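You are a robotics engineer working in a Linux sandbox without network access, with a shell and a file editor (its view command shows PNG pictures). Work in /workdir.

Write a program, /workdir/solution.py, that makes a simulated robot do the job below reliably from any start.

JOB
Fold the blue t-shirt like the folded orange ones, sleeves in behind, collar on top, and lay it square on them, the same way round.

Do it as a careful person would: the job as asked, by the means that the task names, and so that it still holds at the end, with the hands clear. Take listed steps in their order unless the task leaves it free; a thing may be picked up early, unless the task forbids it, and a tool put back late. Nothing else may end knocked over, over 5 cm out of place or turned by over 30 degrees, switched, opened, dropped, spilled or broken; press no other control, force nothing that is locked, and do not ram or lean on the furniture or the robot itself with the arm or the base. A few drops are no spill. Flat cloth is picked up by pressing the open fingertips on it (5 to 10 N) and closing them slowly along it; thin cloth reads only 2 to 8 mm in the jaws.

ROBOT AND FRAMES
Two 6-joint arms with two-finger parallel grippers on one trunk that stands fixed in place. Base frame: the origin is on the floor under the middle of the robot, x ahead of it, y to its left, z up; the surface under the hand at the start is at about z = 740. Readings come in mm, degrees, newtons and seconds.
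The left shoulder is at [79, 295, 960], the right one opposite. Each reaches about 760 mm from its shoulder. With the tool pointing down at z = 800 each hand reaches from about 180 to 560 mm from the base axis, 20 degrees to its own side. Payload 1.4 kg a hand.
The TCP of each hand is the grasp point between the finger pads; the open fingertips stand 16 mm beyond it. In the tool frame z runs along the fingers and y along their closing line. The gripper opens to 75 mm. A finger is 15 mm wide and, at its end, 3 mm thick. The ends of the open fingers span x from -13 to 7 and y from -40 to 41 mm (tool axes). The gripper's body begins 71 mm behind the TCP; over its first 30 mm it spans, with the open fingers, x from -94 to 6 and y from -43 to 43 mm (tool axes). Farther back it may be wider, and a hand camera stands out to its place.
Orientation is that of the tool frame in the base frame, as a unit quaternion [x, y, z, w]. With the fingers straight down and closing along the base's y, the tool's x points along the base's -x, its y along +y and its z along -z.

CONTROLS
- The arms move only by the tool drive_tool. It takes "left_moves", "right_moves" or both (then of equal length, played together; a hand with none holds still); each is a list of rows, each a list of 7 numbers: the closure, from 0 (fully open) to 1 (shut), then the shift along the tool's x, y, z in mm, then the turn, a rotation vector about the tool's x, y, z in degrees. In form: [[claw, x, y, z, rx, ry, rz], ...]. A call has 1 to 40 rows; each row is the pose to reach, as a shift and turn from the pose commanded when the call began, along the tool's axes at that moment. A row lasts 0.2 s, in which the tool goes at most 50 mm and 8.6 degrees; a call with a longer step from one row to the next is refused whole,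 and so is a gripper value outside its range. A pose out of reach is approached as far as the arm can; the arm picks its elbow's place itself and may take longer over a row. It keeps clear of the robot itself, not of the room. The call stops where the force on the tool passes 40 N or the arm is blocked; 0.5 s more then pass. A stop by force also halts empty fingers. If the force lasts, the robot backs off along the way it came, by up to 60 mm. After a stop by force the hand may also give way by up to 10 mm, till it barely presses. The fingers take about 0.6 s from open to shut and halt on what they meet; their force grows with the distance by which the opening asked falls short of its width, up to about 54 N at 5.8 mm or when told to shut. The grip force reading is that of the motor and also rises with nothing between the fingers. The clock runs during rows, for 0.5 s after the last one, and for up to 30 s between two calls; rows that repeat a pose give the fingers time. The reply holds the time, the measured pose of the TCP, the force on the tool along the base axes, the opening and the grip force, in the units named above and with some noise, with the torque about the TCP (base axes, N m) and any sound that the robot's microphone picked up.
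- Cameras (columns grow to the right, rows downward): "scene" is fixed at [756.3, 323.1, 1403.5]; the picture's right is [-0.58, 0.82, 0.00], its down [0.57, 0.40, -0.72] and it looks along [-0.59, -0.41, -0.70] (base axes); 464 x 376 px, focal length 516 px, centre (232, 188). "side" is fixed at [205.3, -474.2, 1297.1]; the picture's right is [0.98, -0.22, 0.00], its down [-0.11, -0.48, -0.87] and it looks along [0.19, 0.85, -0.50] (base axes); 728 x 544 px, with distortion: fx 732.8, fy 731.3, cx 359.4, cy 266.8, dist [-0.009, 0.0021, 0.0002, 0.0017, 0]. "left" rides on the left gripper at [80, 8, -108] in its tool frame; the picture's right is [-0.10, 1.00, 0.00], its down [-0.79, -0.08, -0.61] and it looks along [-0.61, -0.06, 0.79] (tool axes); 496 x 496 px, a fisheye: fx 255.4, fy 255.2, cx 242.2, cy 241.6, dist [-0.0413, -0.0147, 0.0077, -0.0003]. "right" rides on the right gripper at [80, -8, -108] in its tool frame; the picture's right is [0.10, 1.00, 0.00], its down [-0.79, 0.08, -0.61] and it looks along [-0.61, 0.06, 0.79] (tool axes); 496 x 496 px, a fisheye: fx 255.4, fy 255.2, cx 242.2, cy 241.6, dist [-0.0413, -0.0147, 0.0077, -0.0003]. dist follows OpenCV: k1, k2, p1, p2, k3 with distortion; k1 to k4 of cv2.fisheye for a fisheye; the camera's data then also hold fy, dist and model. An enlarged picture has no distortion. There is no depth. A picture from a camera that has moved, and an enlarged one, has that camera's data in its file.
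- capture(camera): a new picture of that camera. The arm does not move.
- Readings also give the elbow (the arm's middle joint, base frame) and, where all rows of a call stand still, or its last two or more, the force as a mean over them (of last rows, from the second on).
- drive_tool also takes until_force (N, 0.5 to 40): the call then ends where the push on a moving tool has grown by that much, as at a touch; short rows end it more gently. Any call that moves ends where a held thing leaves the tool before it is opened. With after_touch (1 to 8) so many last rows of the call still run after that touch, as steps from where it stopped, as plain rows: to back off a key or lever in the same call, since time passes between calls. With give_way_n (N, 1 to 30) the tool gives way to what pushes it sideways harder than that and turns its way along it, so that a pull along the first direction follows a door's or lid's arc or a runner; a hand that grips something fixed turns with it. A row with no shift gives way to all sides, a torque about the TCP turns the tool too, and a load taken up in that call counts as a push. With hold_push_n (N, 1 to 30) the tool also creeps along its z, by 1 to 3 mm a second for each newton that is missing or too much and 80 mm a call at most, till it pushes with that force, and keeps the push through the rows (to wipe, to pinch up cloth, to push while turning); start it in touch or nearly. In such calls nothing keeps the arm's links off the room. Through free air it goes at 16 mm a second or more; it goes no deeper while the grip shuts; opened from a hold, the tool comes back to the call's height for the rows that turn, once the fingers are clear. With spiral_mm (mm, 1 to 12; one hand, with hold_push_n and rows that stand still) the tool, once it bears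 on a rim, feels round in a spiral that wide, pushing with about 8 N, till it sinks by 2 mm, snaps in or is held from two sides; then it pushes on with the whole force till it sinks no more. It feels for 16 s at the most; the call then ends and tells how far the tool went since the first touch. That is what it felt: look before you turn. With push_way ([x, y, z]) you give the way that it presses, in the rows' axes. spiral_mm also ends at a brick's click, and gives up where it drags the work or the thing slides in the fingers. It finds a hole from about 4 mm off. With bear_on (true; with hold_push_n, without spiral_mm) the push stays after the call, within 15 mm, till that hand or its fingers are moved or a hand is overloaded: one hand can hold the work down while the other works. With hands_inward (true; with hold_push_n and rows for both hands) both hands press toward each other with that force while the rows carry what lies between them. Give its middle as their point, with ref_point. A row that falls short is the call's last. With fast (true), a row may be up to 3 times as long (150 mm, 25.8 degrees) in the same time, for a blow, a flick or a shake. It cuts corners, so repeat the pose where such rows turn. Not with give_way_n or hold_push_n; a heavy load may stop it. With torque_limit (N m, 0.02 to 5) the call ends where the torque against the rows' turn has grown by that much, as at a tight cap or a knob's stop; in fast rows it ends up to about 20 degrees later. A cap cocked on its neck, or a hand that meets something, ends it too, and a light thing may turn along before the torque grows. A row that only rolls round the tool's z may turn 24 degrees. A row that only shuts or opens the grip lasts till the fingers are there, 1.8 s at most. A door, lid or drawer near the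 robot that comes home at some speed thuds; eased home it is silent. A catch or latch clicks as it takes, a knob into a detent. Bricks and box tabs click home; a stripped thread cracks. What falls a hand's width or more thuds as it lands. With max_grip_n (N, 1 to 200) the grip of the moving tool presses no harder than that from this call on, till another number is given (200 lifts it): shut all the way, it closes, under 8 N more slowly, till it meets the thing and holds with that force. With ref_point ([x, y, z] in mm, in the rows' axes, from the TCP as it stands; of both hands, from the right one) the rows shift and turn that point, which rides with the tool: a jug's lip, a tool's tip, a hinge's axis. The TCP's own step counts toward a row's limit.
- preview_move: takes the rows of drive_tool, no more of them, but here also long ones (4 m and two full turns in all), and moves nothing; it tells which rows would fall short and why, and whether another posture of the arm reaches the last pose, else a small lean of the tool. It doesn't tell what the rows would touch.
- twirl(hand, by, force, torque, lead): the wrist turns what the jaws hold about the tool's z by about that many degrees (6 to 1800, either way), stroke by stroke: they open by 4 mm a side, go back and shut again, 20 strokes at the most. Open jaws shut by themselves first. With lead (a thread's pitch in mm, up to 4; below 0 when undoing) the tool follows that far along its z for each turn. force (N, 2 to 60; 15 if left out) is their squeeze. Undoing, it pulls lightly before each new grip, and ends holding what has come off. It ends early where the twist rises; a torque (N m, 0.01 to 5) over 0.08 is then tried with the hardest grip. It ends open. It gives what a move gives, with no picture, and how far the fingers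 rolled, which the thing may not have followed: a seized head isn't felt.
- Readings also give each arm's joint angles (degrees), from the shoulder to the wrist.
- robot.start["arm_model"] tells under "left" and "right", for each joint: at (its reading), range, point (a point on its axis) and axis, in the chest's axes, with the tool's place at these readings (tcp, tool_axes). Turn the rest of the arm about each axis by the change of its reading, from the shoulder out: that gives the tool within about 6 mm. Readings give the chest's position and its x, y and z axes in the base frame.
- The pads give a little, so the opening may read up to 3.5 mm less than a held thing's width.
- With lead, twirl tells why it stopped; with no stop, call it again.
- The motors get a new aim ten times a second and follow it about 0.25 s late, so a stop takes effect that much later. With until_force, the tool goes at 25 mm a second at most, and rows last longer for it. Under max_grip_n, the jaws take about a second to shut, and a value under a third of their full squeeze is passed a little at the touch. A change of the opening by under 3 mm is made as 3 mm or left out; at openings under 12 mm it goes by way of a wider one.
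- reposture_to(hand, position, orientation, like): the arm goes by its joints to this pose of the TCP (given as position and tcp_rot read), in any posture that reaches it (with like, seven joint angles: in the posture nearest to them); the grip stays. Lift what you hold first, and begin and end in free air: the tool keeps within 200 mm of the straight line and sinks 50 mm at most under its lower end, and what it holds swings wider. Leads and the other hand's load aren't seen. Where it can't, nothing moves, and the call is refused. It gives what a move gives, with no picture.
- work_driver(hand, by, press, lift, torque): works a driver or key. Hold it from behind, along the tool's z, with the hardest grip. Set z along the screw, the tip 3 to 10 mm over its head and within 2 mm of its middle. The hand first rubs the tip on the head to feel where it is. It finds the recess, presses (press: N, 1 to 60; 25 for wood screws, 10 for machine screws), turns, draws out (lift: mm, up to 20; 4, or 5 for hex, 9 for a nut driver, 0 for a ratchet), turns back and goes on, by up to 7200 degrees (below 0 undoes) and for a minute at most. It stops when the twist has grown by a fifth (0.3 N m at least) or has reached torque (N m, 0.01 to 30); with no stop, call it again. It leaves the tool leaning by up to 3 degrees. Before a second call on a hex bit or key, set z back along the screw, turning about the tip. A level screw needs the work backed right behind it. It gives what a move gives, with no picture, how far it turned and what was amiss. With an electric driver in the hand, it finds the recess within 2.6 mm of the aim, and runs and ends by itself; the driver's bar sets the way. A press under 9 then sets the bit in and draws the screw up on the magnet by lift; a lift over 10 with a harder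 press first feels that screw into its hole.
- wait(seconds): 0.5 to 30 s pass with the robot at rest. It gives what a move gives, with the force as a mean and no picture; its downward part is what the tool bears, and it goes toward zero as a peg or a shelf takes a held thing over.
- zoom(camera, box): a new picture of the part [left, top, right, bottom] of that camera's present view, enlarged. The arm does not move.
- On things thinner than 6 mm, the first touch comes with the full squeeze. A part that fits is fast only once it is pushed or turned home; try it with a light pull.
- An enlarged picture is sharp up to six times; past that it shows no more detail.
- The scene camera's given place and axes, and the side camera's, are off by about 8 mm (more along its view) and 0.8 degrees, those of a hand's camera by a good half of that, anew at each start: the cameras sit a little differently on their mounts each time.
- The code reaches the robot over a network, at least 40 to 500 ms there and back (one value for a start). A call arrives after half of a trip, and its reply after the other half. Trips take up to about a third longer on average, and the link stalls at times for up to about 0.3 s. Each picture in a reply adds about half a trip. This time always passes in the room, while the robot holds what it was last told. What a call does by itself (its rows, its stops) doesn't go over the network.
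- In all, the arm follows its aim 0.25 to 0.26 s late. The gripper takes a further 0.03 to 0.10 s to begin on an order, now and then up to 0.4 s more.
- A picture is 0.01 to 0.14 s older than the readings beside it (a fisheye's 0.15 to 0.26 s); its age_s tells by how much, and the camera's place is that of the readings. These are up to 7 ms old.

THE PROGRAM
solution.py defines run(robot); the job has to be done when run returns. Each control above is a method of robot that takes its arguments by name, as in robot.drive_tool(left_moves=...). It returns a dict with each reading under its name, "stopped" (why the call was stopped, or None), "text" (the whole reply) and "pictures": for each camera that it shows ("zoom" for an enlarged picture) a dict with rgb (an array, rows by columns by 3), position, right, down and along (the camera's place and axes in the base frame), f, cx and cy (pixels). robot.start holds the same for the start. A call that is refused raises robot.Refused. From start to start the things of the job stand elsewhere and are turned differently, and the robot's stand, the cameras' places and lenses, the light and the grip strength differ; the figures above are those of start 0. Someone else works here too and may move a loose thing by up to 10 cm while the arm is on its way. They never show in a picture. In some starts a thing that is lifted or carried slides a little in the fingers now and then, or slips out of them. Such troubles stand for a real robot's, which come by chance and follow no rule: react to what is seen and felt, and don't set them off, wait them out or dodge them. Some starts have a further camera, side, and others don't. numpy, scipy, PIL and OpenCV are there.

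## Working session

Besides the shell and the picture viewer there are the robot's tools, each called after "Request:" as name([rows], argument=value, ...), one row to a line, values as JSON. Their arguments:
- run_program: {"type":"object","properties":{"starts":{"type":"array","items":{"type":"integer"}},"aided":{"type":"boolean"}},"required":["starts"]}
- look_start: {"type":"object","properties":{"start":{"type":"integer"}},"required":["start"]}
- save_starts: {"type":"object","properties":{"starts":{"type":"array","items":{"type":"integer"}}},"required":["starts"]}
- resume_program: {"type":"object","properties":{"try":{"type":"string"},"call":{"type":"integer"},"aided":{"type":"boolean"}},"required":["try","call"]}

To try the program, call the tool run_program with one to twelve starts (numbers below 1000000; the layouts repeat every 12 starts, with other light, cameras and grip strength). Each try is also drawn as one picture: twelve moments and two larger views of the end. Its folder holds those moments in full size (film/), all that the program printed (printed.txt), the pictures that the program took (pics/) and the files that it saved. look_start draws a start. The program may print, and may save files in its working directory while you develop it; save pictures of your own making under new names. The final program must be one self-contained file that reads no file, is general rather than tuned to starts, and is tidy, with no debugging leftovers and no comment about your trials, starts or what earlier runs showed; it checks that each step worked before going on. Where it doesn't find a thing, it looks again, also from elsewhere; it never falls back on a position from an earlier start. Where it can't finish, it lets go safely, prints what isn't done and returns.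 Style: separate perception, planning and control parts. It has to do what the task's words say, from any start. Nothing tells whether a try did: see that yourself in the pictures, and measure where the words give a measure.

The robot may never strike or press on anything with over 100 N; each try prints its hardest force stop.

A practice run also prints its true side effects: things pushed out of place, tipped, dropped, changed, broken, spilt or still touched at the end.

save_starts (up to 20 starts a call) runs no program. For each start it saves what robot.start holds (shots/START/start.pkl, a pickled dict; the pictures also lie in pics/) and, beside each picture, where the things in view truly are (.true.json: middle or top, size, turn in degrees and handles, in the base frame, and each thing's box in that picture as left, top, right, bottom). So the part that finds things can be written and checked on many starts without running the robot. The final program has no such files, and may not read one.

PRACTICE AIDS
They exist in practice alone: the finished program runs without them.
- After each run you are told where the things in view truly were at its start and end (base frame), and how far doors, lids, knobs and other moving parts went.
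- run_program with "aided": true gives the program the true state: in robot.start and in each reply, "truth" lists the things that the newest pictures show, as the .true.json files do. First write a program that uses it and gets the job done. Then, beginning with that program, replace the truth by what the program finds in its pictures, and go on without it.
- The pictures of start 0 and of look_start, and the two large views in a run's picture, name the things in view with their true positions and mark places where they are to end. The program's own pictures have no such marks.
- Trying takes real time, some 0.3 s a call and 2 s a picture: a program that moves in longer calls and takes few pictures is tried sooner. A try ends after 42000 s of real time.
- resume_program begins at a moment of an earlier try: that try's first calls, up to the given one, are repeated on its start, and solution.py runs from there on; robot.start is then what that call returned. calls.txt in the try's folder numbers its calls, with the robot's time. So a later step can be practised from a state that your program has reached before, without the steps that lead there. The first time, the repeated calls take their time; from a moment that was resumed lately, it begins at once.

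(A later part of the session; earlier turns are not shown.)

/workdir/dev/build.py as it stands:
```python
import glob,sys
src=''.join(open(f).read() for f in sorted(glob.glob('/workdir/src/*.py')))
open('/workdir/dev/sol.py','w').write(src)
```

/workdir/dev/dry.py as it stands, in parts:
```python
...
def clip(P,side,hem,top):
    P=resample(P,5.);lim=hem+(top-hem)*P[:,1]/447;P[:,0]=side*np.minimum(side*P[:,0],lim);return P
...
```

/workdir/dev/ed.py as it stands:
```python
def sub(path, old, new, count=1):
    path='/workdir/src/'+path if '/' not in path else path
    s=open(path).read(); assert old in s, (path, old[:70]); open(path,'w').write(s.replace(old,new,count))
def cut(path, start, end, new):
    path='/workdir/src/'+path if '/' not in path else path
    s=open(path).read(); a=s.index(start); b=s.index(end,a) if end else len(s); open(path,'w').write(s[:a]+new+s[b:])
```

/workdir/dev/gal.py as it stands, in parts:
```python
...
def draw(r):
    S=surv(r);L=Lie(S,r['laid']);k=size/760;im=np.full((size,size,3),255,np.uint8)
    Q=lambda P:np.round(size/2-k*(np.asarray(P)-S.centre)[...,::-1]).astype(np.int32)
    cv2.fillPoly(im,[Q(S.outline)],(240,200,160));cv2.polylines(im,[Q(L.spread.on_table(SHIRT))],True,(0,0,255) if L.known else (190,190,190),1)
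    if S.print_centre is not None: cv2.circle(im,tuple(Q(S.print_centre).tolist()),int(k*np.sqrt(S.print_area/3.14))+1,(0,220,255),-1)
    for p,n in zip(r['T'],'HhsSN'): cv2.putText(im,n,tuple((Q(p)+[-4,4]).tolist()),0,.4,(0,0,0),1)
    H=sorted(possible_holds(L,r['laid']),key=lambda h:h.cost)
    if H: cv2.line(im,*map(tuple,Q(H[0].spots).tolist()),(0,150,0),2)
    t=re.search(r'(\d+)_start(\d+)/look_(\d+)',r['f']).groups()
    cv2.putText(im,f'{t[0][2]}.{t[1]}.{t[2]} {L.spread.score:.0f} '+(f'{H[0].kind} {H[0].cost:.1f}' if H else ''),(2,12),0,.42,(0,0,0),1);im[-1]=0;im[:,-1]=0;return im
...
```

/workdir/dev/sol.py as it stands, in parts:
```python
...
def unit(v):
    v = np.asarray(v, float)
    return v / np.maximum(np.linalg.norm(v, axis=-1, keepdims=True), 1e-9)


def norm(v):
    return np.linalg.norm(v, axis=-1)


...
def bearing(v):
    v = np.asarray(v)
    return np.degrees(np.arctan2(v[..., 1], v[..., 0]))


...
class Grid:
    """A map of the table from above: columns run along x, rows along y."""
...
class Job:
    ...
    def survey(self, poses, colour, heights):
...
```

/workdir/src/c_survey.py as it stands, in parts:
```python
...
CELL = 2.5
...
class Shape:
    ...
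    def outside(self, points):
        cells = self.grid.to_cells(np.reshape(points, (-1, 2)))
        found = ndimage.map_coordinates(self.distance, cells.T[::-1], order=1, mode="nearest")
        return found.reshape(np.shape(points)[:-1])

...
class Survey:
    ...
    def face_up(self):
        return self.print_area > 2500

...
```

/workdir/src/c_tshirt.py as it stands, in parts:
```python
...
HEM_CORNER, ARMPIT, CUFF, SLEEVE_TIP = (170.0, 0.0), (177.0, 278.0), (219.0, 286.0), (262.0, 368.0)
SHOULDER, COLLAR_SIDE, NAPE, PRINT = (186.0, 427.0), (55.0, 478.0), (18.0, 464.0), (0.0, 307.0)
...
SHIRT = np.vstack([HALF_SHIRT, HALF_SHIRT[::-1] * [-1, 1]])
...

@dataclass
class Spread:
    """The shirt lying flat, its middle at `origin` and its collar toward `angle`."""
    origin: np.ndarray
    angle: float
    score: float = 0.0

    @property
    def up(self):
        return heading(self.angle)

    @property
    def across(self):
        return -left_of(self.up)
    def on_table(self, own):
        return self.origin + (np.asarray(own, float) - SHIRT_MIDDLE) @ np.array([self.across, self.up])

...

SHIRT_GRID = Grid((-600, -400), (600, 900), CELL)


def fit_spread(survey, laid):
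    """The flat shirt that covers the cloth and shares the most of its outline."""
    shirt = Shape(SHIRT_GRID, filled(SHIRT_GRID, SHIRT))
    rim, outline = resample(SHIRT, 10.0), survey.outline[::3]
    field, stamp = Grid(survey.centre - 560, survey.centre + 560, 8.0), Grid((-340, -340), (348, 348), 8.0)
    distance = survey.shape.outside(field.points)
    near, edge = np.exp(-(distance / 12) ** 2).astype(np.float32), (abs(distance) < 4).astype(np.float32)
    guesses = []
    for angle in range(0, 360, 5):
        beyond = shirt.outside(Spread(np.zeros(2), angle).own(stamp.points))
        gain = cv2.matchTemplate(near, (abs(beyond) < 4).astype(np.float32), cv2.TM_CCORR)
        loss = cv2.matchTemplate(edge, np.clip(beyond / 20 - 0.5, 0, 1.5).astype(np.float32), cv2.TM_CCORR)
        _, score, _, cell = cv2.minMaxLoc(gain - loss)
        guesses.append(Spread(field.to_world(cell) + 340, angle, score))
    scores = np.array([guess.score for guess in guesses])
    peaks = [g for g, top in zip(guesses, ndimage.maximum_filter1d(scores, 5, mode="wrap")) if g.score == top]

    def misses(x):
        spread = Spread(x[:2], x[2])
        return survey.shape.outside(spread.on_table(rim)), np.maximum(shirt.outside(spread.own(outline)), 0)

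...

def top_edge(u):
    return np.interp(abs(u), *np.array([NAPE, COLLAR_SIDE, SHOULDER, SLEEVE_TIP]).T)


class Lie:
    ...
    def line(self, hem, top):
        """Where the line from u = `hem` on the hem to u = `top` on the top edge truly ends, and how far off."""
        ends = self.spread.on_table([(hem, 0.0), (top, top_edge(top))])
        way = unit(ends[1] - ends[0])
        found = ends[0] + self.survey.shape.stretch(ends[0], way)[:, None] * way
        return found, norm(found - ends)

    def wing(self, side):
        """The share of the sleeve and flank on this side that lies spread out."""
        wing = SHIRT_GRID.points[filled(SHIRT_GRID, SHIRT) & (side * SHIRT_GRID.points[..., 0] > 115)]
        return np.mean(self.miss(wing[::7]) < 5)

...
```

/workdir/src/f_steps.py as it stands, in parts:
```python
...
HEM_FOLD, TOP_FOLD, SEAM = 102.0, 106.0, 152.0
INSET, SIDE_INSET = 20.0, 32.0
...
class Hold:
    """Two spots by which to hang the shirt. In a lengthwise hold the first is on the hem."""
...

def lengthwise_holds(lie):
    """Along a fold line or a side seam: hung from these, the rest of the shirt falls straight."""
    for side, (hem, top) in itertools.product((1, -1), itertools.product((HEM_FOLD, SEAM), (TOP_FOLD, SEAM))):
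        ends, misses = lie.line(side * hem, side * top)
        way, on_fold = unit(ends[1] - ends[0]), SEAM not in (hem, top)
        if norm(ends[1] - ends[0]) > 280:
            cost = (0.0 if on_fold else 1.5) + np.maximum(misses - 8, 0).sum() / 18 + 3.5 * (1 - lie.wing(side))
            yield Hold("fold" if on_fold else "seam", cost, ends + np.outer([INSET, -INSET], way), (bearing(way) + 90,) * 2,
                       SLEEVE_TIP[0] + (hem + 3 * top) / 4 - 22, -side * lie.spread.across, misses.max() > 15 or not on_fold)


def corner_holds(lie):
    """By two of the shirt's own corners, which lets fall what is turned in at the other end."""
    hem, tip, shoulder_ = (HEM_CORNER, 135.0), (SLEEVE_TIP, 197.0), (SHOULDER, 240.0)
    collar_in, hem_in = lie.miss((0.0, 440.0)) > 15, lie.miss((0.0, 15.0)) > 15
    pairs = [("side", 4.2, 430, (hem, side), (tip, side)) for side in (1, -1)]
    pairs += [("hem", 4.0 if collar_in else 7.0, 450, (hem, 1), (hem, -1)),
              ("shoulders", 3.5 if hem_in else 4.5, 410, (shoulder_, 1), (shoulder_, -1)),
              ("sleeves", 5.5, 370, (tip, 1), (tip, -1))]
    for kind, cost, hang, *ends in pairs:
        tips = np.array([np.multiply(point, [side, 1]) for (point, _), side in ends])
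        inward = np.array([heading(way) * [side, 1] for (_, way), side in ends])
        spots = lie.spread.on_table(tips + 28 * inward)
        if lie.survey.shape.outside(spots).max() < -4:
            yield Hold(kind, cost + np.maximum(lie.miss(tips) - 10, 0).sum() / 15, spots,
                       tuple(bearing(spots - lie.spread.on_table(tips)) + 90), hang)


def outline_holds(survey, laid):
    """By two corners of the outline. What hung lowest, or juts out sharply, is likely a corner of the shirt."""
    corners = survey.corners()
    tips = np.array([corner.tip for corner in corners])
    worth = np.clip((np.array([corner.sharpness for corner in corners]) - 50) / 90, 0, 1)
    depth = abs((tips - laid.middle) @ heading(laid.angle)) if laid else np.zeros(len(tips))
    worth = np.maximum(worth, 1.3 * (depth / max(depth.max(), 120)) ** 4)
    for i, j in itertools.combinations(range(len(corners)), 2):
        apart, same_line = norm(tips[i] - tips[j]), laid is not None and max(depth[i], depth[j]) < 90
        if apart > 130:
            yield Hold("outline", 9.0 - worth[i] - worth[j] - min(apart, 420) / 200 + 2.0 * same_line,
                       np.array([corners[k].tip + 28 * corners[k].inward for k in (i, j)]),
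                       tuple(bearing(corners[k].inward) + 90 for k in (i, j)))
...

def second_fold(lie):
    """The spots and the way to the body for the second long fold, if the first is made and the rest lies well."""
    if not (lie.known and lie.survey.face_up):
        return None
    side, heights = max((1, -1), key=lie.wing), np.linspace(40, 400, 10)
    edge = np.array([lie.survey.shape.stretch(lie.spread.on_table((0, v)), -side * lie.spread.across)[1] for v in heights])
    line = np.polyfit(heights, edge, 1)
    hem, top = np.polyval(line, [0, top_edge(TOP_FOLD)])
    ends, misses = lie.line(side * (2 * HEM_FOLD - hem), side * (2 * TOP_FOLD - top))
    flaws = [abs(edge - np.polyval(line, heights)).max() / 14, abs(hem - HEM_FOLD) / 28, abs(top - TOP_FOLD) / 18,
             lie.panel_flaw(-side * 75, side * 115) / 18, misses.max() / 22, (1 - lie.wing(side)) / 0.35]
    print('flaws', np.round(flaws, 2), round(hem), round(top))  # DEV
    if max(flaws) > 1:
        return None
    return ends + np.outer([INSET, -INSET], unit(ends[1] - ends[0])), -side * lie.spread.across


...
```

View /tmp/m.png

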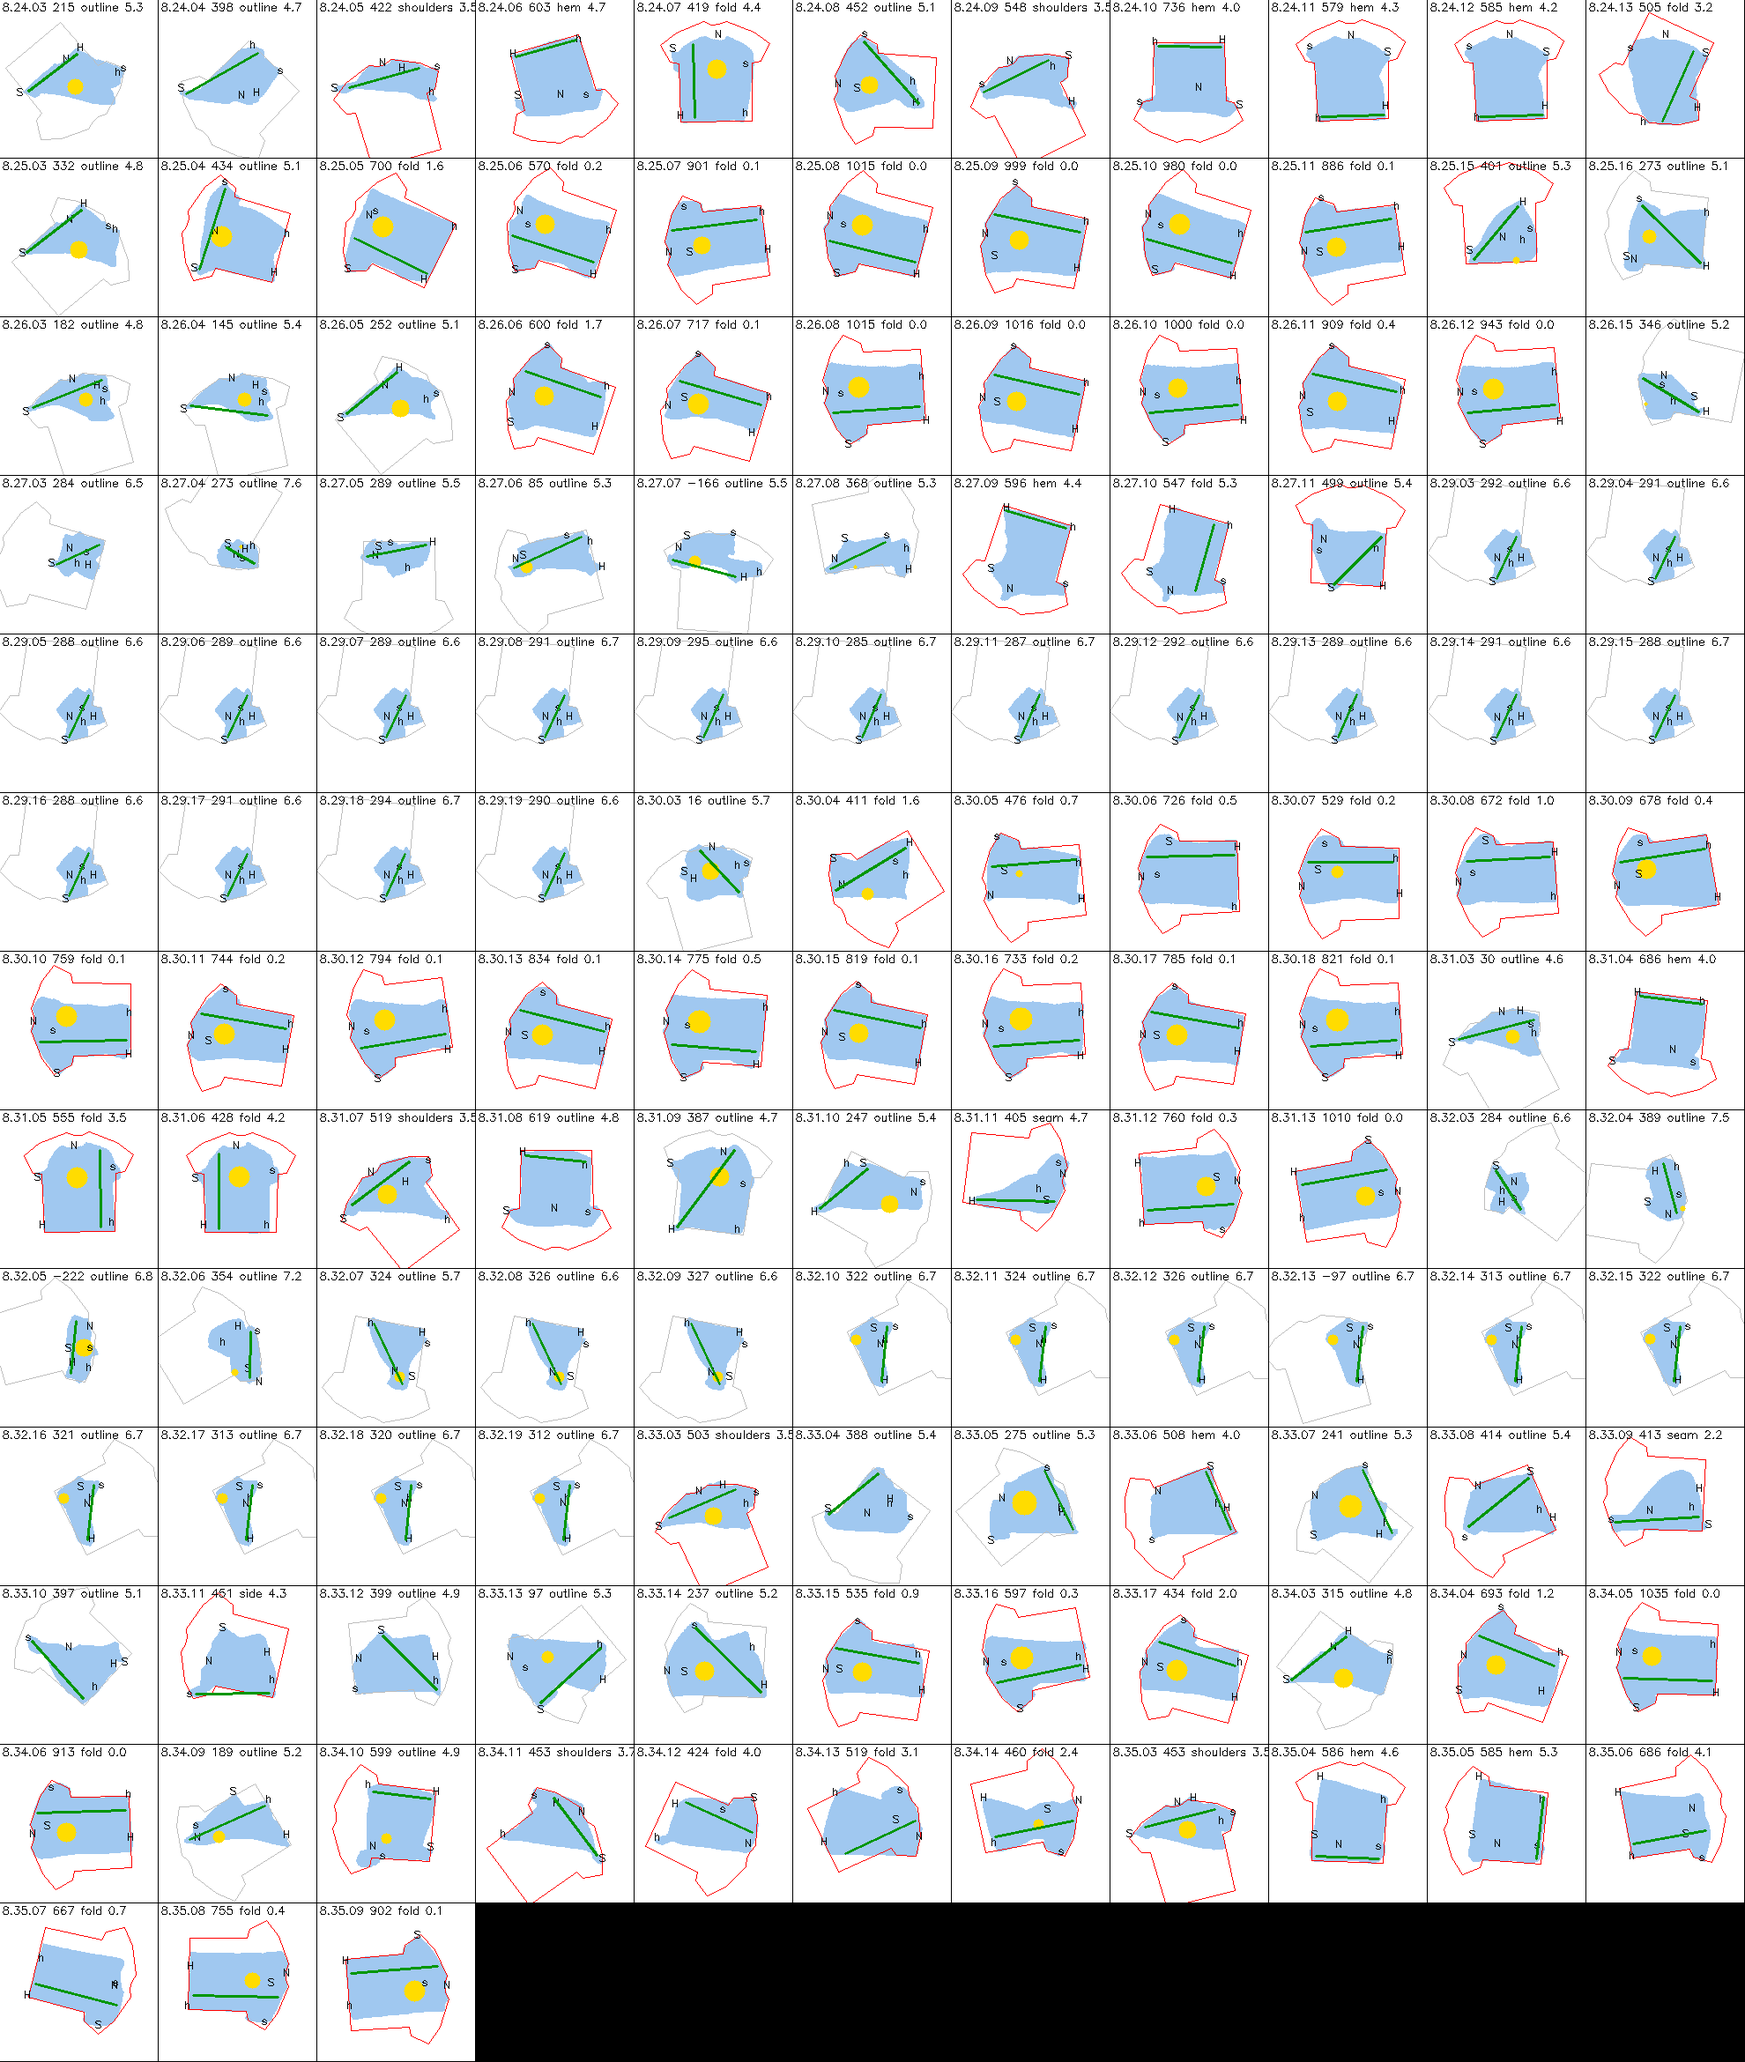

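```bash
cd /workdir/dev; cat ed.py; python3 - <<'E'
from ed import *
sub('c_tshirt.py','''SHIRT_GRID = Grid((-600, -400), (600, 900), CELL)
''','''@dataclass
class Laid:
    """How the shirt was last laid down: where the hands let go, how thick it was in them, and which way it trails."""
    ends: np.ndarray
    thicknesses: np.ndarray
    trail: np.ndarray

    def depth(self, points):
        return (points - self.ends[0]) @ self.trail


SHIRT_GRID = Grid((-600, -400), (600, 900), CELL)
''')
sub('c_tshirt.py','''    """The flat shirt that covers the cloth and shares the most of its outline."""''','''    """The flat shirt that covers the cloth and shares the most of its outline. Where the cloth was held, its outline
    tells little; where it hung lowest, nothing can be turned in."""
    def trust(points):
        return np.clip(laid.depth(points) / 90, 0.3, 1) if laid else np.ones(points.shape[:-1])
''')
sub('c_tshirt.py','''    near, edge = np.exp(-(distance / 12) ** 2).astype(np.float32), (abs(distance) < 4).astype(np.float32)
''','''    near = (trust(field.points) * np.exp(-(distance / 12) ** 2)).astype(np.float32)
    edge = (abs(distance) < 4).astype(np.float32)
''')
cut('c_tshirt.py','    def misses(x):','def top_edge','''    def misses(x, weights):
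        spread = Spread(x[:2], x[2])
        return weights * survey.shape.outside(spread.on_table(rim)), np.maximum(shirt.outside(spread.own(outline)), 0)

    fits = []
    for guess in sorted(peaks, key=lambda guess: -guess.score)[:10]:
        x = least_squares(lambda x: np.concatenate(misses(x, trust(guess.on_table(rim)) > 0.6)), np.r_[guess.origin, guess.angle],
                          loss="arctan", f_scale=9.0, x_scale=[4, 4, 1], max_nfev=20).x
        spread = Spread(x[:2], x[2])
        off_rim, uncovered = misses(x, 1.0)
        spread.score = (10.0 * trust(spread.on_table(rim)) @ np.exp(-(off_rim / 9) ** 2)
                        - 12.0 * np.clip(uncovered / 20 - 0.5, 0, 1.5).sum())
        if laid:
            spread.score -= 2.0 * max(laid.depth(spread.on_table(SHIRT)).max() - laid.depth(outline).max() - 45, 0)
        if survey.print_area > 2000:
            spread.score -= 6.0 * np.clip(norm(spread.on_table(PRINT) - survey.print_centre) - 25, 0, 80)
        fits.append(spread)
    return max(fits, key=lambda spread: spread.score)


''')
cut('f_steps.py','def lengthwise_holds','def second_fold','''def lengthwise_holds(lie):
    """Along a fold line or a side seam: hung from these, the rest of the shirt falls straight. A shirt that has to
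    be turned over is held near its seam, since what is outside the hands falls over its front."""
    lines = list(itertools.product((HEM_FOLD, SEAM), (TOP_FOLD, SEAM)))
    for side, (hem, top) in itertools.product((1, -1), lines):
        ends, misses = lie.line(side * hem, side * top)
        way, on_fold = unit(ends[1] - ends[0]), SEAM not in (hem, top)
        if norm(ends[1] - ends[0]) > 280:
            cost = 1.5 * (not on_fold if lie.survey.face_up else top != SEAM)
            cost += np.maximum(misses - 8, 0).sum() / 18 + 4.5 * (1 - lie.wing(side)) + max(600 - lie.spread.score, 0) / 150
            yield Hold("fold" if on_fold else "seam", cost, ends + np.outer([INSET, -INSET], way), (bearing(way) + 90,) * 2,
                       SLEEVE_TIP[0] + (hem + 3 * top) / 4 - 22, -side * lie.spread.across, misses.max() > 15 or not on_fold)


def corner_worths(corners, laid):
    """How likely each corner of the outline is one of the shirt's own: it is sharp and thin, or it hung lowest."""
    worths = np.clip((np.array([corner.sharpness for corner in corners]) - 50) / 90, 0, 1)
    if laid:
        tips = np.array([corner.tip for corner in corners])
        for end, thickness in zip(laid.ends, laid.thicknesses):
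            worths += (norm(tips - end) < 80) * np.interp(thickness, [4.0, 6.0], [0.2, -0.3])
        worths = np.maximum(worths, 1.3 * (laid.depth(tips) / max(laid.depth(tips).max(), 120)) ** 4)
    return worths


def outline_holds(lie, laid):
    """By two corners of the outline; best are a corner of the hem and the tip of the sleeve above it."""
    corners = lie.survey.corners()
    tips, worths = np.array([corner.tip for corner in corners]), corner_worths(corners, laid)
    own = lie.spread.own(tips)
    hems, sleeves = (lie.known * np.clip(1.4 - norm(np.c_[abs(own[:, 0]), own[:, 1]] - point) / reach, 0, 1)
                     for point, reach in ((HEM_CORNER, 80), (SLEEVE_TIP, 130)))
    for i, j in itertools.combinations(range(len(corners)), 2):
        apart, same_line = norm(tips[i] - tips[j]), laid is not None and laid.depth(tips[[i, j]]).max() < 90
        flank = (own[i, 0] * own[j, 0] > 0) * max(hems[i] * sleeves[j], hems[j] * sleeves[i])
        cost = (np.interp(apart, [130, 330, 400, 600], [8.3, 7.0, 7.0, 7.4]) - worths[i] - worths[j] + 2.0 * same_line
                - 2.2 * flank - 0.6 * sleeves[i] * sleeves[j] + hems[i] * hems[j])
        if apart > 130:
            yield Hold("outline", cost, np.array([corners[k].tip + 26 * corners[k].inward for k in (i, j)]),
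                       tuple(bearing(corners[k].inward) + 90 for k in (i, j)))


def possible_holds(lie, laid):
    return [*outline_holds(lie, laid), *(lengthwise_holds(lie) if lie.known else ())]


''')
sub('c_survey.py','return self.print_area > 2500','return self.print_area > 500')
E
sed -i "s/    S=surv(r);L=Lie(S,r\['laid'\])/    S=surv(r);l=r['laid']\n    if l is not None and not hasattr(l,'ends'): r['laid']=Laid(np.array([l.place(h) for h in HANDS]),np.array([4.8,4.8]),heading(l.angle)*np.sign((S.centre-l.middle)@heading(l.angle)))\n    L=Lie(S,r['laid'])/" gal.py; python3 build.py; time python3 gal.py 180 11 '018_start(24|27|31|33|35)/look_(0[3-9]|1)' '018_start(25|26|30|34)/look_(0[3-7]|09|1[0-6]).*spread' '018_start25/look_0[56]'
```

```text
def sub(path, old, new, count=1):
    path='/workdir/src/'+path if '/' not in path else path
    s=open(path).read(); assert old in s, (path, old[:70]); open(path,'w').write(s.replace(old,new,count))
def cut(path, start, end, new):
    path='/workdir/src/'+path if '/' not in path else path
    s=open(path).read(); a=s.index(start); b=s.index(end,a) if end else len(s); open(path,'w').write(s[:a]+new+s[b:])
81
real	0m17.937s
user	0m33.590s
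sys	0m0.694s
```

View /tmp/m.png

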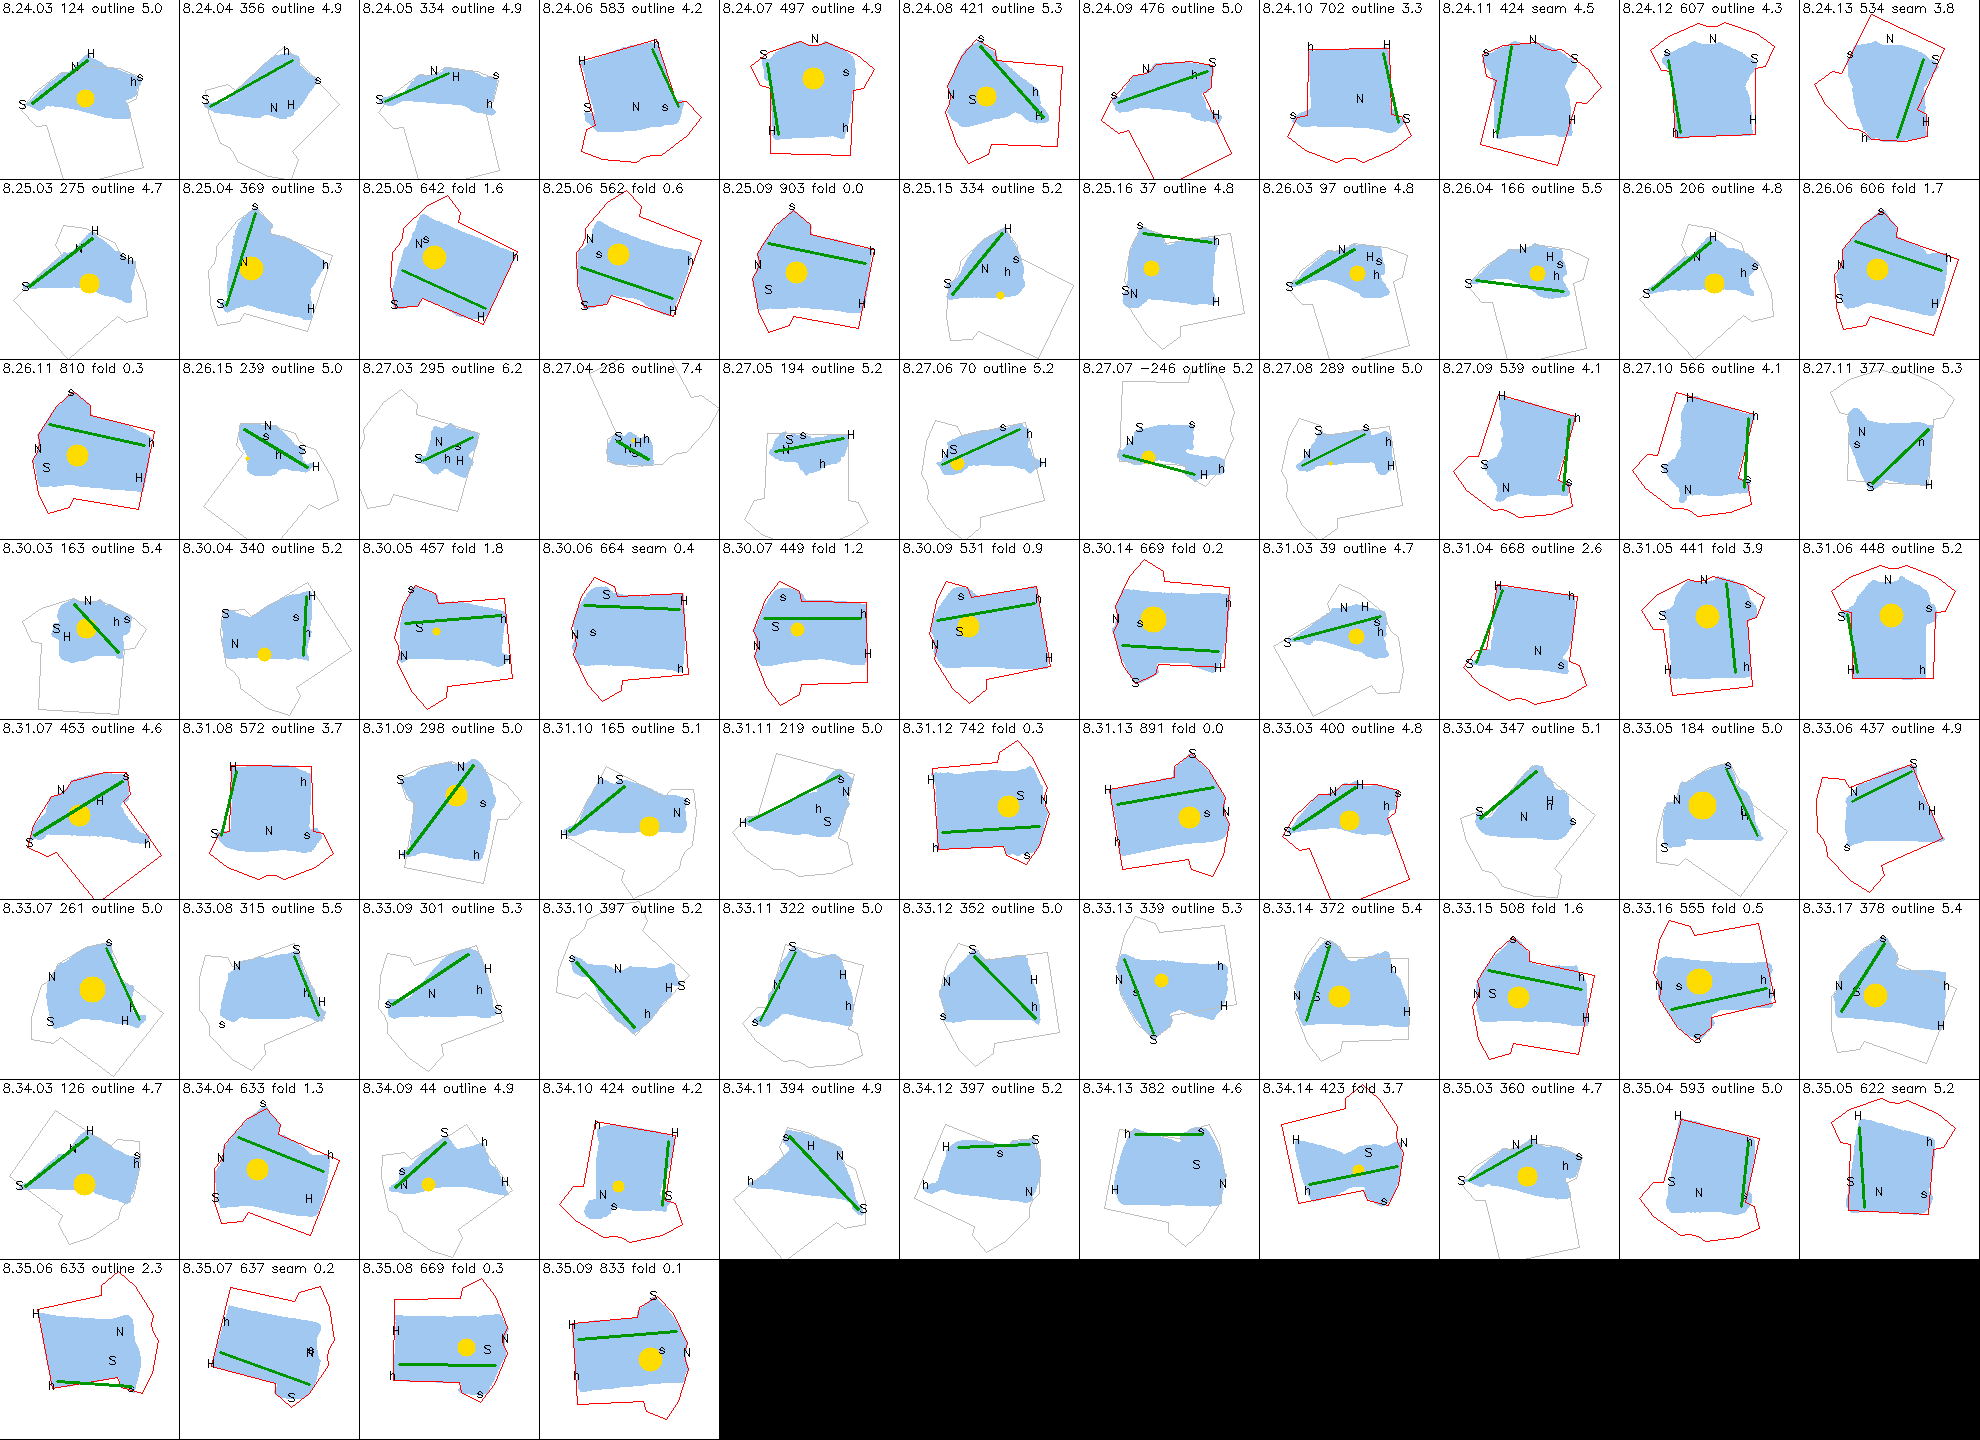

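```bash
cd /workdir/dev; cat dry.py dry2.py fake.py; cat exp_m3.py; grep -n "def snap" -A14 exp_m1.py; ls *.pkl
```

```text
"""planner dry run: the cloth is a polygon that does what it should"""
import sys;sys.path.insert(0,'/workdir/dev')
from fake import *
def synth2(P,printed=None):
    S=Survey.__new__(Survey);S.grid=g=Grid(P.mean(0)-450,P.mean(0)+450,CELL);S.cut_off=False
    S._describe(filled(g,P),norm(g.points-printed)<47 if printed is not None else np.zeros(g.shape,bool));return S
def clip(P,side,hem,top):
    P=resample(P,5.);lim=hem+(top-hem)*P[:,1]/447;P[:,0]=side*np.minimum(side*P[:,0],lim);return P
class Dry(Job):
    def __init__(s,st,collar,face):
        s.fake=Fake(st%8);s.fake.verbose=False;C=load_cal(f'013_start{st}')
        if st==8: C.table=replace(C.table.facing(heading(45)),length=1300.);C.table.centre=C.table.point(-(1300-load_cal('013_start8').table.facing(heading(45)).length)/2,0)
        s.calibration=C;s.arms=Arms(s.fake,C);s.space=s.arms.space;s.space.pile=replace(pile_of(C,st),length=234,width=205);s.planner=Planner(s.space);s.laid=None;s.kinds=[];s.shapes=[];s.marks=[]
        s.fake.reply0=s.fake.reply;s.fake.reply=lambda:{**s.fake.reply0(),**{h+'_grip_width':5. if s.closed[h] else 60. for h in HANDS}};s.closed={h:False for h in HANDS}
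        d=s.fake.drive_tool
        def drive(**kw):
            for h in HANDS: s.closed[h]=kw[h+'_moves'][-1][0]>.95
            return d(**kw)
        s.fake.drive_tool=drive
        H=s.planner.home;print(' home',H.span.middle,H.span.angle,H.travel,round(H.cost,1));s.whereabouts=H.span.middle
        s.sp=Spread(H.span.moved(150).middle,H.span.angle+90*collar);s.face=face;s.own=clip(SHIRT,1 if s.sp.across@heading(H.span.angle)<0 else -1,150,150)
        P=s.planner;sp=P.spreading
        def spreading(lie,holds,start):
            r=sp(lie,holds,start);s.last=r;h,poses,lay,col=r;s.marks+=[p[:2] for p in poses.values()]
            print('  ',h.kind,round(h.cost,1),'rank',[id(x) for x in holds].index(id(h)),'lay',lay.span.middle,lay.span.angle,lay.travel,round(lay.cost,1),col,[p[3:5] for p in poses.values()]);return r
        P.spreading=spreading;pl=P.packet_lay
        def packet_lay(*a): s.pl=r=pl(*a);print('   packet',r.span.middle,r.span.angle,r.travel,round(r.cost,1),np.array(r.span.yaws));return r
        P.packet_lay=packet_lay
    def get_bearings(s): pass
    def look_at_pile(s,p): s.go(s.overlook(p))
    def go(s,poses):
        with s.arms.route() as r: r.move(poses,QUICK)
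    def look_at_shirt(s,heights=FLAT):
        s.go(s.overlook(s.whereabouts) if heights==STACKED else {h:survey_pose(h,s.whereabouts) for h in HANDS});P=s.sp.on_table(s.own);s.shapes.append(P)
        return synth2(P,s.sp.on_table(PRINT) if s.face else None)
    def pull_taut(s,span,h): return span.gap+10
    def spread(s,survey=None):
        if survey: print('   REJECTED');raise SystemExit
        r=super().spread();h,poses,lay,col=s.last
        own=s.sp.own(h.spots);side=np.sign(own[0,0]);top='left' if norm(poses['left'][:2]-h.spots[1])<1 else 'right'
        ang=lay.span.angle+90*SIDE[top];back=np.sign(lay.travel)*heading(lay.span.angle);was=np.sign(h.body@heading(Span.held_by(poses).angle))
        if was!=np.sign(lay.travel): s.face=not s.face
        sp=Spread(np.zeros(2),ang);side=-np.sign(sp.across@back)
        s.sp=Spread(lay.span.middle-25*back-sp.on_table((side*abs(own[:,0]).mean(),own[:,1].mean())),ang);s.own=clip(SHIRT,side,*(abs(own[:,0])));s.side=side
        return r
    def tuck(s):
        r=super().tuck();s.own=clip(s.own,-s.side,HEM_FOLD,TOP_FOLD);print('   tucked');return r
    def pinch(s,poses,*a):
        s.marks+=[p[:2] for p in poses.values()];print('      pinch',*[np.round(p[[0,1,3,4]]) for p in poses.values()]);super().pinch(poses,*a)
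    def halve(s):
        r=super().halve()
        if r==s.stack:
            s.own=s.own.copy();s.own[:,1]=np.maximum(s.own[:,1],226);sp=Spread(np.zeros(2),s.pl.span.angle);s.sp=Spread(s.pl.span.moved(-GRIP).middle-sp.on_table((0,226)),sp.angle)
        return r
    def tow(s,t):
        super().tow(t);(a,_,w0),(b,_,w1)=t.stops[0],t.stops[-1];R=rot_z(w1-w0)[:2,:2];s.sp=Spread(b+R@(s.sp.origin-a),s.sp.angle+w1-w0)
        print('   tow',t.hand,a,round(w0),'->',b,round(w1),'pile',round(s.space.pile.angle));s.marks+=[p for p,_,_ in t.stops]
    def set_down(s): print('   SET DOWN');traceback.print_exc(limit=-3);raise SystemExit
def picture(J,name):
    im=np.full((400,500,3),255,np.uint8);T=lambda P:np.stack([250-np.asarray(P)[...,1]/3.6,330-np.asarray(P)[...,0]/3.6],-1).astype(np.int32)
    cv2.polylines(im,[T(J.calibration.table.corners()),T(np.array([[163,437],[163,-437],[-100,-437],[-100,437]]))],True,(0,0,0));cv2.fillPoly(im,[T(J.space.pile.corners())],(80,160,255))
    for k,P in enumerate(J.shapes): cv2.polylines(im,[T(P)],True,[(200,200,200),(255,0,0),(0,160,0),(0,0,255),(200,0,200),(200,160,0),(0,120,200),(0,0,0)][k%8],1)
    for p in J.marks: cv2.circle(im,tuple(T(p).tolist()),2,(0,0,0),-1)
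    cv2.putText(im,name,(5,390),0,.6,(0,0,0),1);return im
if __name__=='__main__':
    ims=[]
    for a in sys.argv[2:]:
        st,collar,face=a.split(',');print('LAYOUT',a);t=time.time();J=Dry(int(st),int(collar),int(face))
        try: J.do()
        except SystemExit: pass
        print('  time',round(time.time()-t),'sim',round(J.fake.t));ims.append(picture(J,a))
    while len(ims)%3: ims.append(ims[0]*0)
    cv2.imwrite(sys.argv[1],np.vstack([np.hstack(ims[i:i+3]) for i in range(0,len(ims),3)]))
"""dry run of the end game from a saved strip"""
import sys;sys.path.insert(0,'/workdir/dev')
from dry import *
import trial
class Dry2(Job):
    def __init__(s,state,look):
        d=pickle.load(open(f'/workdir/runs/{state}.pkl','rb'));s.fake=Fake(0);s.fake.verbose=False;s.fake.p=dict(zip(HANDS,d['aims']));s.fake.start.update(s.fake.reply())
        s.calibration=d['calibration'];s.arms=Arms(s.fake,s.calibration);s.space=s.arms.space;s.space.pile=d['pile'];s.arms.row=d['row'];s.planner=Planner(s.space);s.laid=s.pile_home=s.stacked=None;s.kinds=[];s.shapes=[];s.marks=[];s.whereabouts=d['whereabouts']
        s.fake.reply0=s.fake.reply;s.fake.reply=lambda:{**s.fake.reply0(),**{h+'_grip_width':5. if s.closed[h] else 60. for h in HANDS}};s.closed={h:False for h in HANDS}
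        dr=s.fake.drive_tool
        def drive(**kw):
            for h in HANDS: s.closed[h]=kw[h+'_moves'][-1][0]>.95
            return dr(**kw)
        s.fake.drive_tool=drive
        L=pickle.load(open(f'/workdir/runs/{look}.pkl','rb'));S=Survey([trial.fat(p) for p in L['pictures']],L['table'],Picture.blue,FOLDED);s.box=replace(S.box(S.print_centre-S.centre),length=470,width=204);print('strip',trial.rect(s.box))
        P=s.planner;pl=Planner.packet_lay
        def packet_lay(*a): s.pl=r=pl(*a);print('   packet',r.span.middle,r.span.angle,r.travel,round(r.cost,1),np.array(r.span.yaws));return r
        Planner.packet_lay=packet_lay
    def look_at_pile(s,p): s.go(s.overlook(p));s.planner=Planner(s.space)
    def go(s,poses):
        with s.arms.route() as r: r.move({h:poses.get(h,survey_pose(h,s.whereabouts)) for h in HANDS},QUICK)
    def look_at_shirt(s,heights=FLAT):
        if heights==STACKED: s.box=s.space.pile
        s.go(s.overlook(s.whereabouts) if heights==STACKED else {});P=s.box.corners();s.shapes.append(P)
        return synth2(P,s.box.point(s.box.length/2-170,0))
    def spread(s,survey=None): print('   REJECTED');raise SystemExit
    def pinch(s,poses,*a):
        s.marks+=[p[:2] for p in poses.values()];print('      pinch',*[np.round(p[[0,1,3,4]]) for p in poses.values()]);super().pinch(poses,*a)
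    def halve(s):
        r=super().halve()
        if r==s.stack: s.box=Rectangle(s.pl.span.moved(FOLDED_LENGTH/2-GRIP).middle,s.pl.span.angle,241,210)
        return r
    def shove(s,t): print('   shove',t.pusher,trial.rect(t.end));super().shove(t)
    def tow(s,t):
        super().tow(t);(a,_,w0),(b,_,w1)=t.stops[0],t.stops[-1];R=rot_z(w1-w0)[:2,:2];s.box=replace(s.box,centre=b+R@(s.box.centre-a),angle=s.box.angle+w1-w0)
        print('   tow',t.hand,a,round(w0),'->',b,round(w1));s.marks+=[p for p,_,_ in t.stops]
    def set_down(s): print('   SET DOWN');traceback.print_exc(limit=-4);raise SystemExit
if __name__=='__main__':
    import glob
    st=sys.argv[1];last=lambda p:sorted(glob.glob(f'/workdir/runs/018_start{st}/{p}'))[0][14:-4]
    t=time.time();J=Dry2(last('state_*halve*'),last('look_*halve*'))
    try: J.go_on(J.halve)
    except SystemExit: pass
    print('  time',round(time.time()-t),'sim',round(J.fake.t))
"""kinematic stand-in to catch errors before a slow run"""
from kit import *
def frame_joints(h,p,R):
    yaw,lean,tilt=Rotation.from_matrix(R@TOOL_DOWN).as_euler("ZXY",degrees=True);return joints_for(h,np.r_[p+16*R[:,2],yaw,-tilt,lean])
class Fake:
    class Refused(Exception):pass
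    def __init__(s,st,aim=None):
        s.start=pickle.load(open(f'/workdir/shots/{st}/start.pkl','rb'));s.st=st;s.t=0;s.verbose=True
        s.truth=pickle.load(open(f'/workdir/dev/cal_{st}.pkl','rb'))[2];s.start['truth']=s.truth
        s.p={h:(np.array(s.start[h+'_position']),Rotation.from_quat(s.start[h+'_tcp_rot']).as_matrix()) for h in HANDS}
        if aim:
            a=pickle.load(open(f'/workdir/runs/{aim}.pkl','rb'));s.p=dict(a) if isinstance(a,dict) else dict(zip(HANDS,a));s.start.update(s.reply())
    def reply(s):
        r={'stopped':None,'text':'','time_s':round(s.t,1),'truth':s.truth}
        for h in HANDS:
            r[h+'_position']=s.p[h][0].tolist();r[h+'_tcp_rot']=Rotation.from_matrix(s.p[h][1]).as_quat();r[h+'_force']=[0,0,0];r[h+'_grip_width']=5.
            r[h+'_joint angles']=np.insert(frame_joints(h,*s.p[h]),2,0)
        return r
    def drive_tool(s,fast=False,**kw):
        for h in HANDS:
            if h+'_moves' not in kw: continue
            p0,R0=s.p[h];assert len(kw[h+'_moves'])<=40
            for row in kw[h+'_moves']:
                p,R=p0+R0@row[1:4],R0@rot_vector(row[4:]);k=3 if fast else 1
                assert 0<=row[0]<=1 and norm(p-s.p[h][0])<=50*k and norm(turn_between(s.p[h][1],R))<=8.6*k,(norm(p-s.p[h][0]),norm(turn_between(s.p[h][1],R)))
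                s.p[h]=p,R
            n=len(kw[h+'_moves'])
        s.t+=n*.2+.8;return s.reply()
    def wait(s,seconds): s.t+=seconds;return s.reply()
    def capture(s,camera): return {'pictures':{camera:s.start['pictures'][camera]},'truth':s.truth}
    def zoom(s,camera,box): return {'pictures':{'zoom':s.start['pictures'][camera]},'truth':s.truth}
    def preview_move(s,**kw):
        Q={}
        for h in HANDS:
            p0,R0=s.p[h];Q[h]=np.array([frame_joints(h,p0+R0@row[1:4],R0@rot_vector(row[4:])) for row in kw[h+'_moves']])
        m=[joint_margins(Q[h]) for h in HANDS];B=[arm_balls(h,Q[h]) for h in HANDS];b=[body_gap(h,x) for h,x in zip(HANDS,B)];g=arms_gap(*B)
        if s.verbose: print('preview',len(g),'joint',[int(v.min()) for v in m],'body',[int(v.min()) for v in b],'arms',int(g.min()),'at',g.argmin(),'roll',[int(abs(Q[h][:,5]).max()) for h in HANDS])
        return {'text':'every row is in reach'}
from exp_m1 import *
class M3(Trial):
    fixed={}
    def stack(s):
        s.step='stack';survey=s.look_at_shirt(FOLDED);packet=survey.frame(survey.centre-survey.print_centre)
        s.look_at_pile(s.space.pile.centre);s.pile_home=s.space.pile
        while s.planner.stacking_cost(s.space.pile)>STACKING_COST: s.shove(s.planner.berthing(s.space.pile,s.pile_home,packet)[0]);s.look_at_pile(s.space.pile.centre)
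        poses=s.planner.stacking(packet,across_spots(survey,packet,GRIP+8-packet.length/2));s.pinch(poses,NARROW,(GRIP-3)*packet.along)
        poses={h:s.arms.pose(h) for h in HANDS};held=Span.held_by(poses);lay,hang=s.planner.pile_lay(packet,poses)
        def show(tag): said(tag,*[(f0(s.arms.pose(h)),s.arms.opening(h)) for h in HANDS],norm(s.arms.pose('left')[:3]-s.arms.pose('right')[:3]));snap(s,tag,np.mean([s.arms.pose(h)[:3] for h in HANDS],0)-[0,0,100],170)
        with s.arms.route() as r:
            for ahead,height in((15,55),(70,130),(130,hang-15),(130,hang+30)): r.move(held.moved(ahead,TAUT).poses(r.space,height),BRISK)
        show('lift')
        with s.arms.route() as r: add_carry(r,lay.span.moved(lay.travel-20),hang+25,BRISK)
        show('carry')
        with s.arms.route() as r: add_lay(r,lay.span,lay.travel,hang,15,15)
        s.step='inspect';s.look_at_stack();snap(s,'stack',at_height(s.space.pile.centre,30),170)
2:def snap(job,tag,at,half=190):
3-    ims=[]
4-    for cam in('scene','side'):
5-        if cam not in job.fixed:
6-            try: job.fixed[cam]=job.robot.r.capture(camera=cam)['pictures'][cam];job.robot.n+=1
7-            except Exception: job.fixed[cam]=None
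8-        d=job.fixed[cam]
9-        if d is None: continue
10-        l=np.array([d[k] for k in('right','down','along')])@(np.array(at)-d['position']);c=l[:2]/l[2]*d['f']+[d['cx'],d['cy']];H,W=d['rgb'].shape[:2];h=min(half/l[2]*d['f'],H/2-1);c=np.clip(c,h,[W-1-h,H-1-h])
11-        r=job.robot.r.zoom(camera=cam,box=[int(v) for v in(*(c-h),*(c+h))]);job.robot.n+=1;ims.append(cv2.resize(np.asarray(r['pictures']['zoom']['rgb'])[...,::-1],(400,400)))
12-        b=blue(r.get('truth'))
13-    cv2.imwrite(f'snap_{job.robot.n}_{tag}.png',np.hstack(ims))
14-    if b: P=np.array(b['own_corners']);said('SNAP',tag,'HH',round(norm(P[0]-P[1])),'SS',round(norm(P[2]-P[3])),b['own_corners'],b['neck'])
15-class M1(Trial):
16-    fixed={}
cal_0.pkl
cal_1.pkl
cal_2.pkl
cal_3.pkl
cal_4.pkl
cal_5.pkl
cal_6.pkl
cal_7.pkl
cal_edges.pkl
keep.pkl
keepfit.pkl
masks.pkl
```

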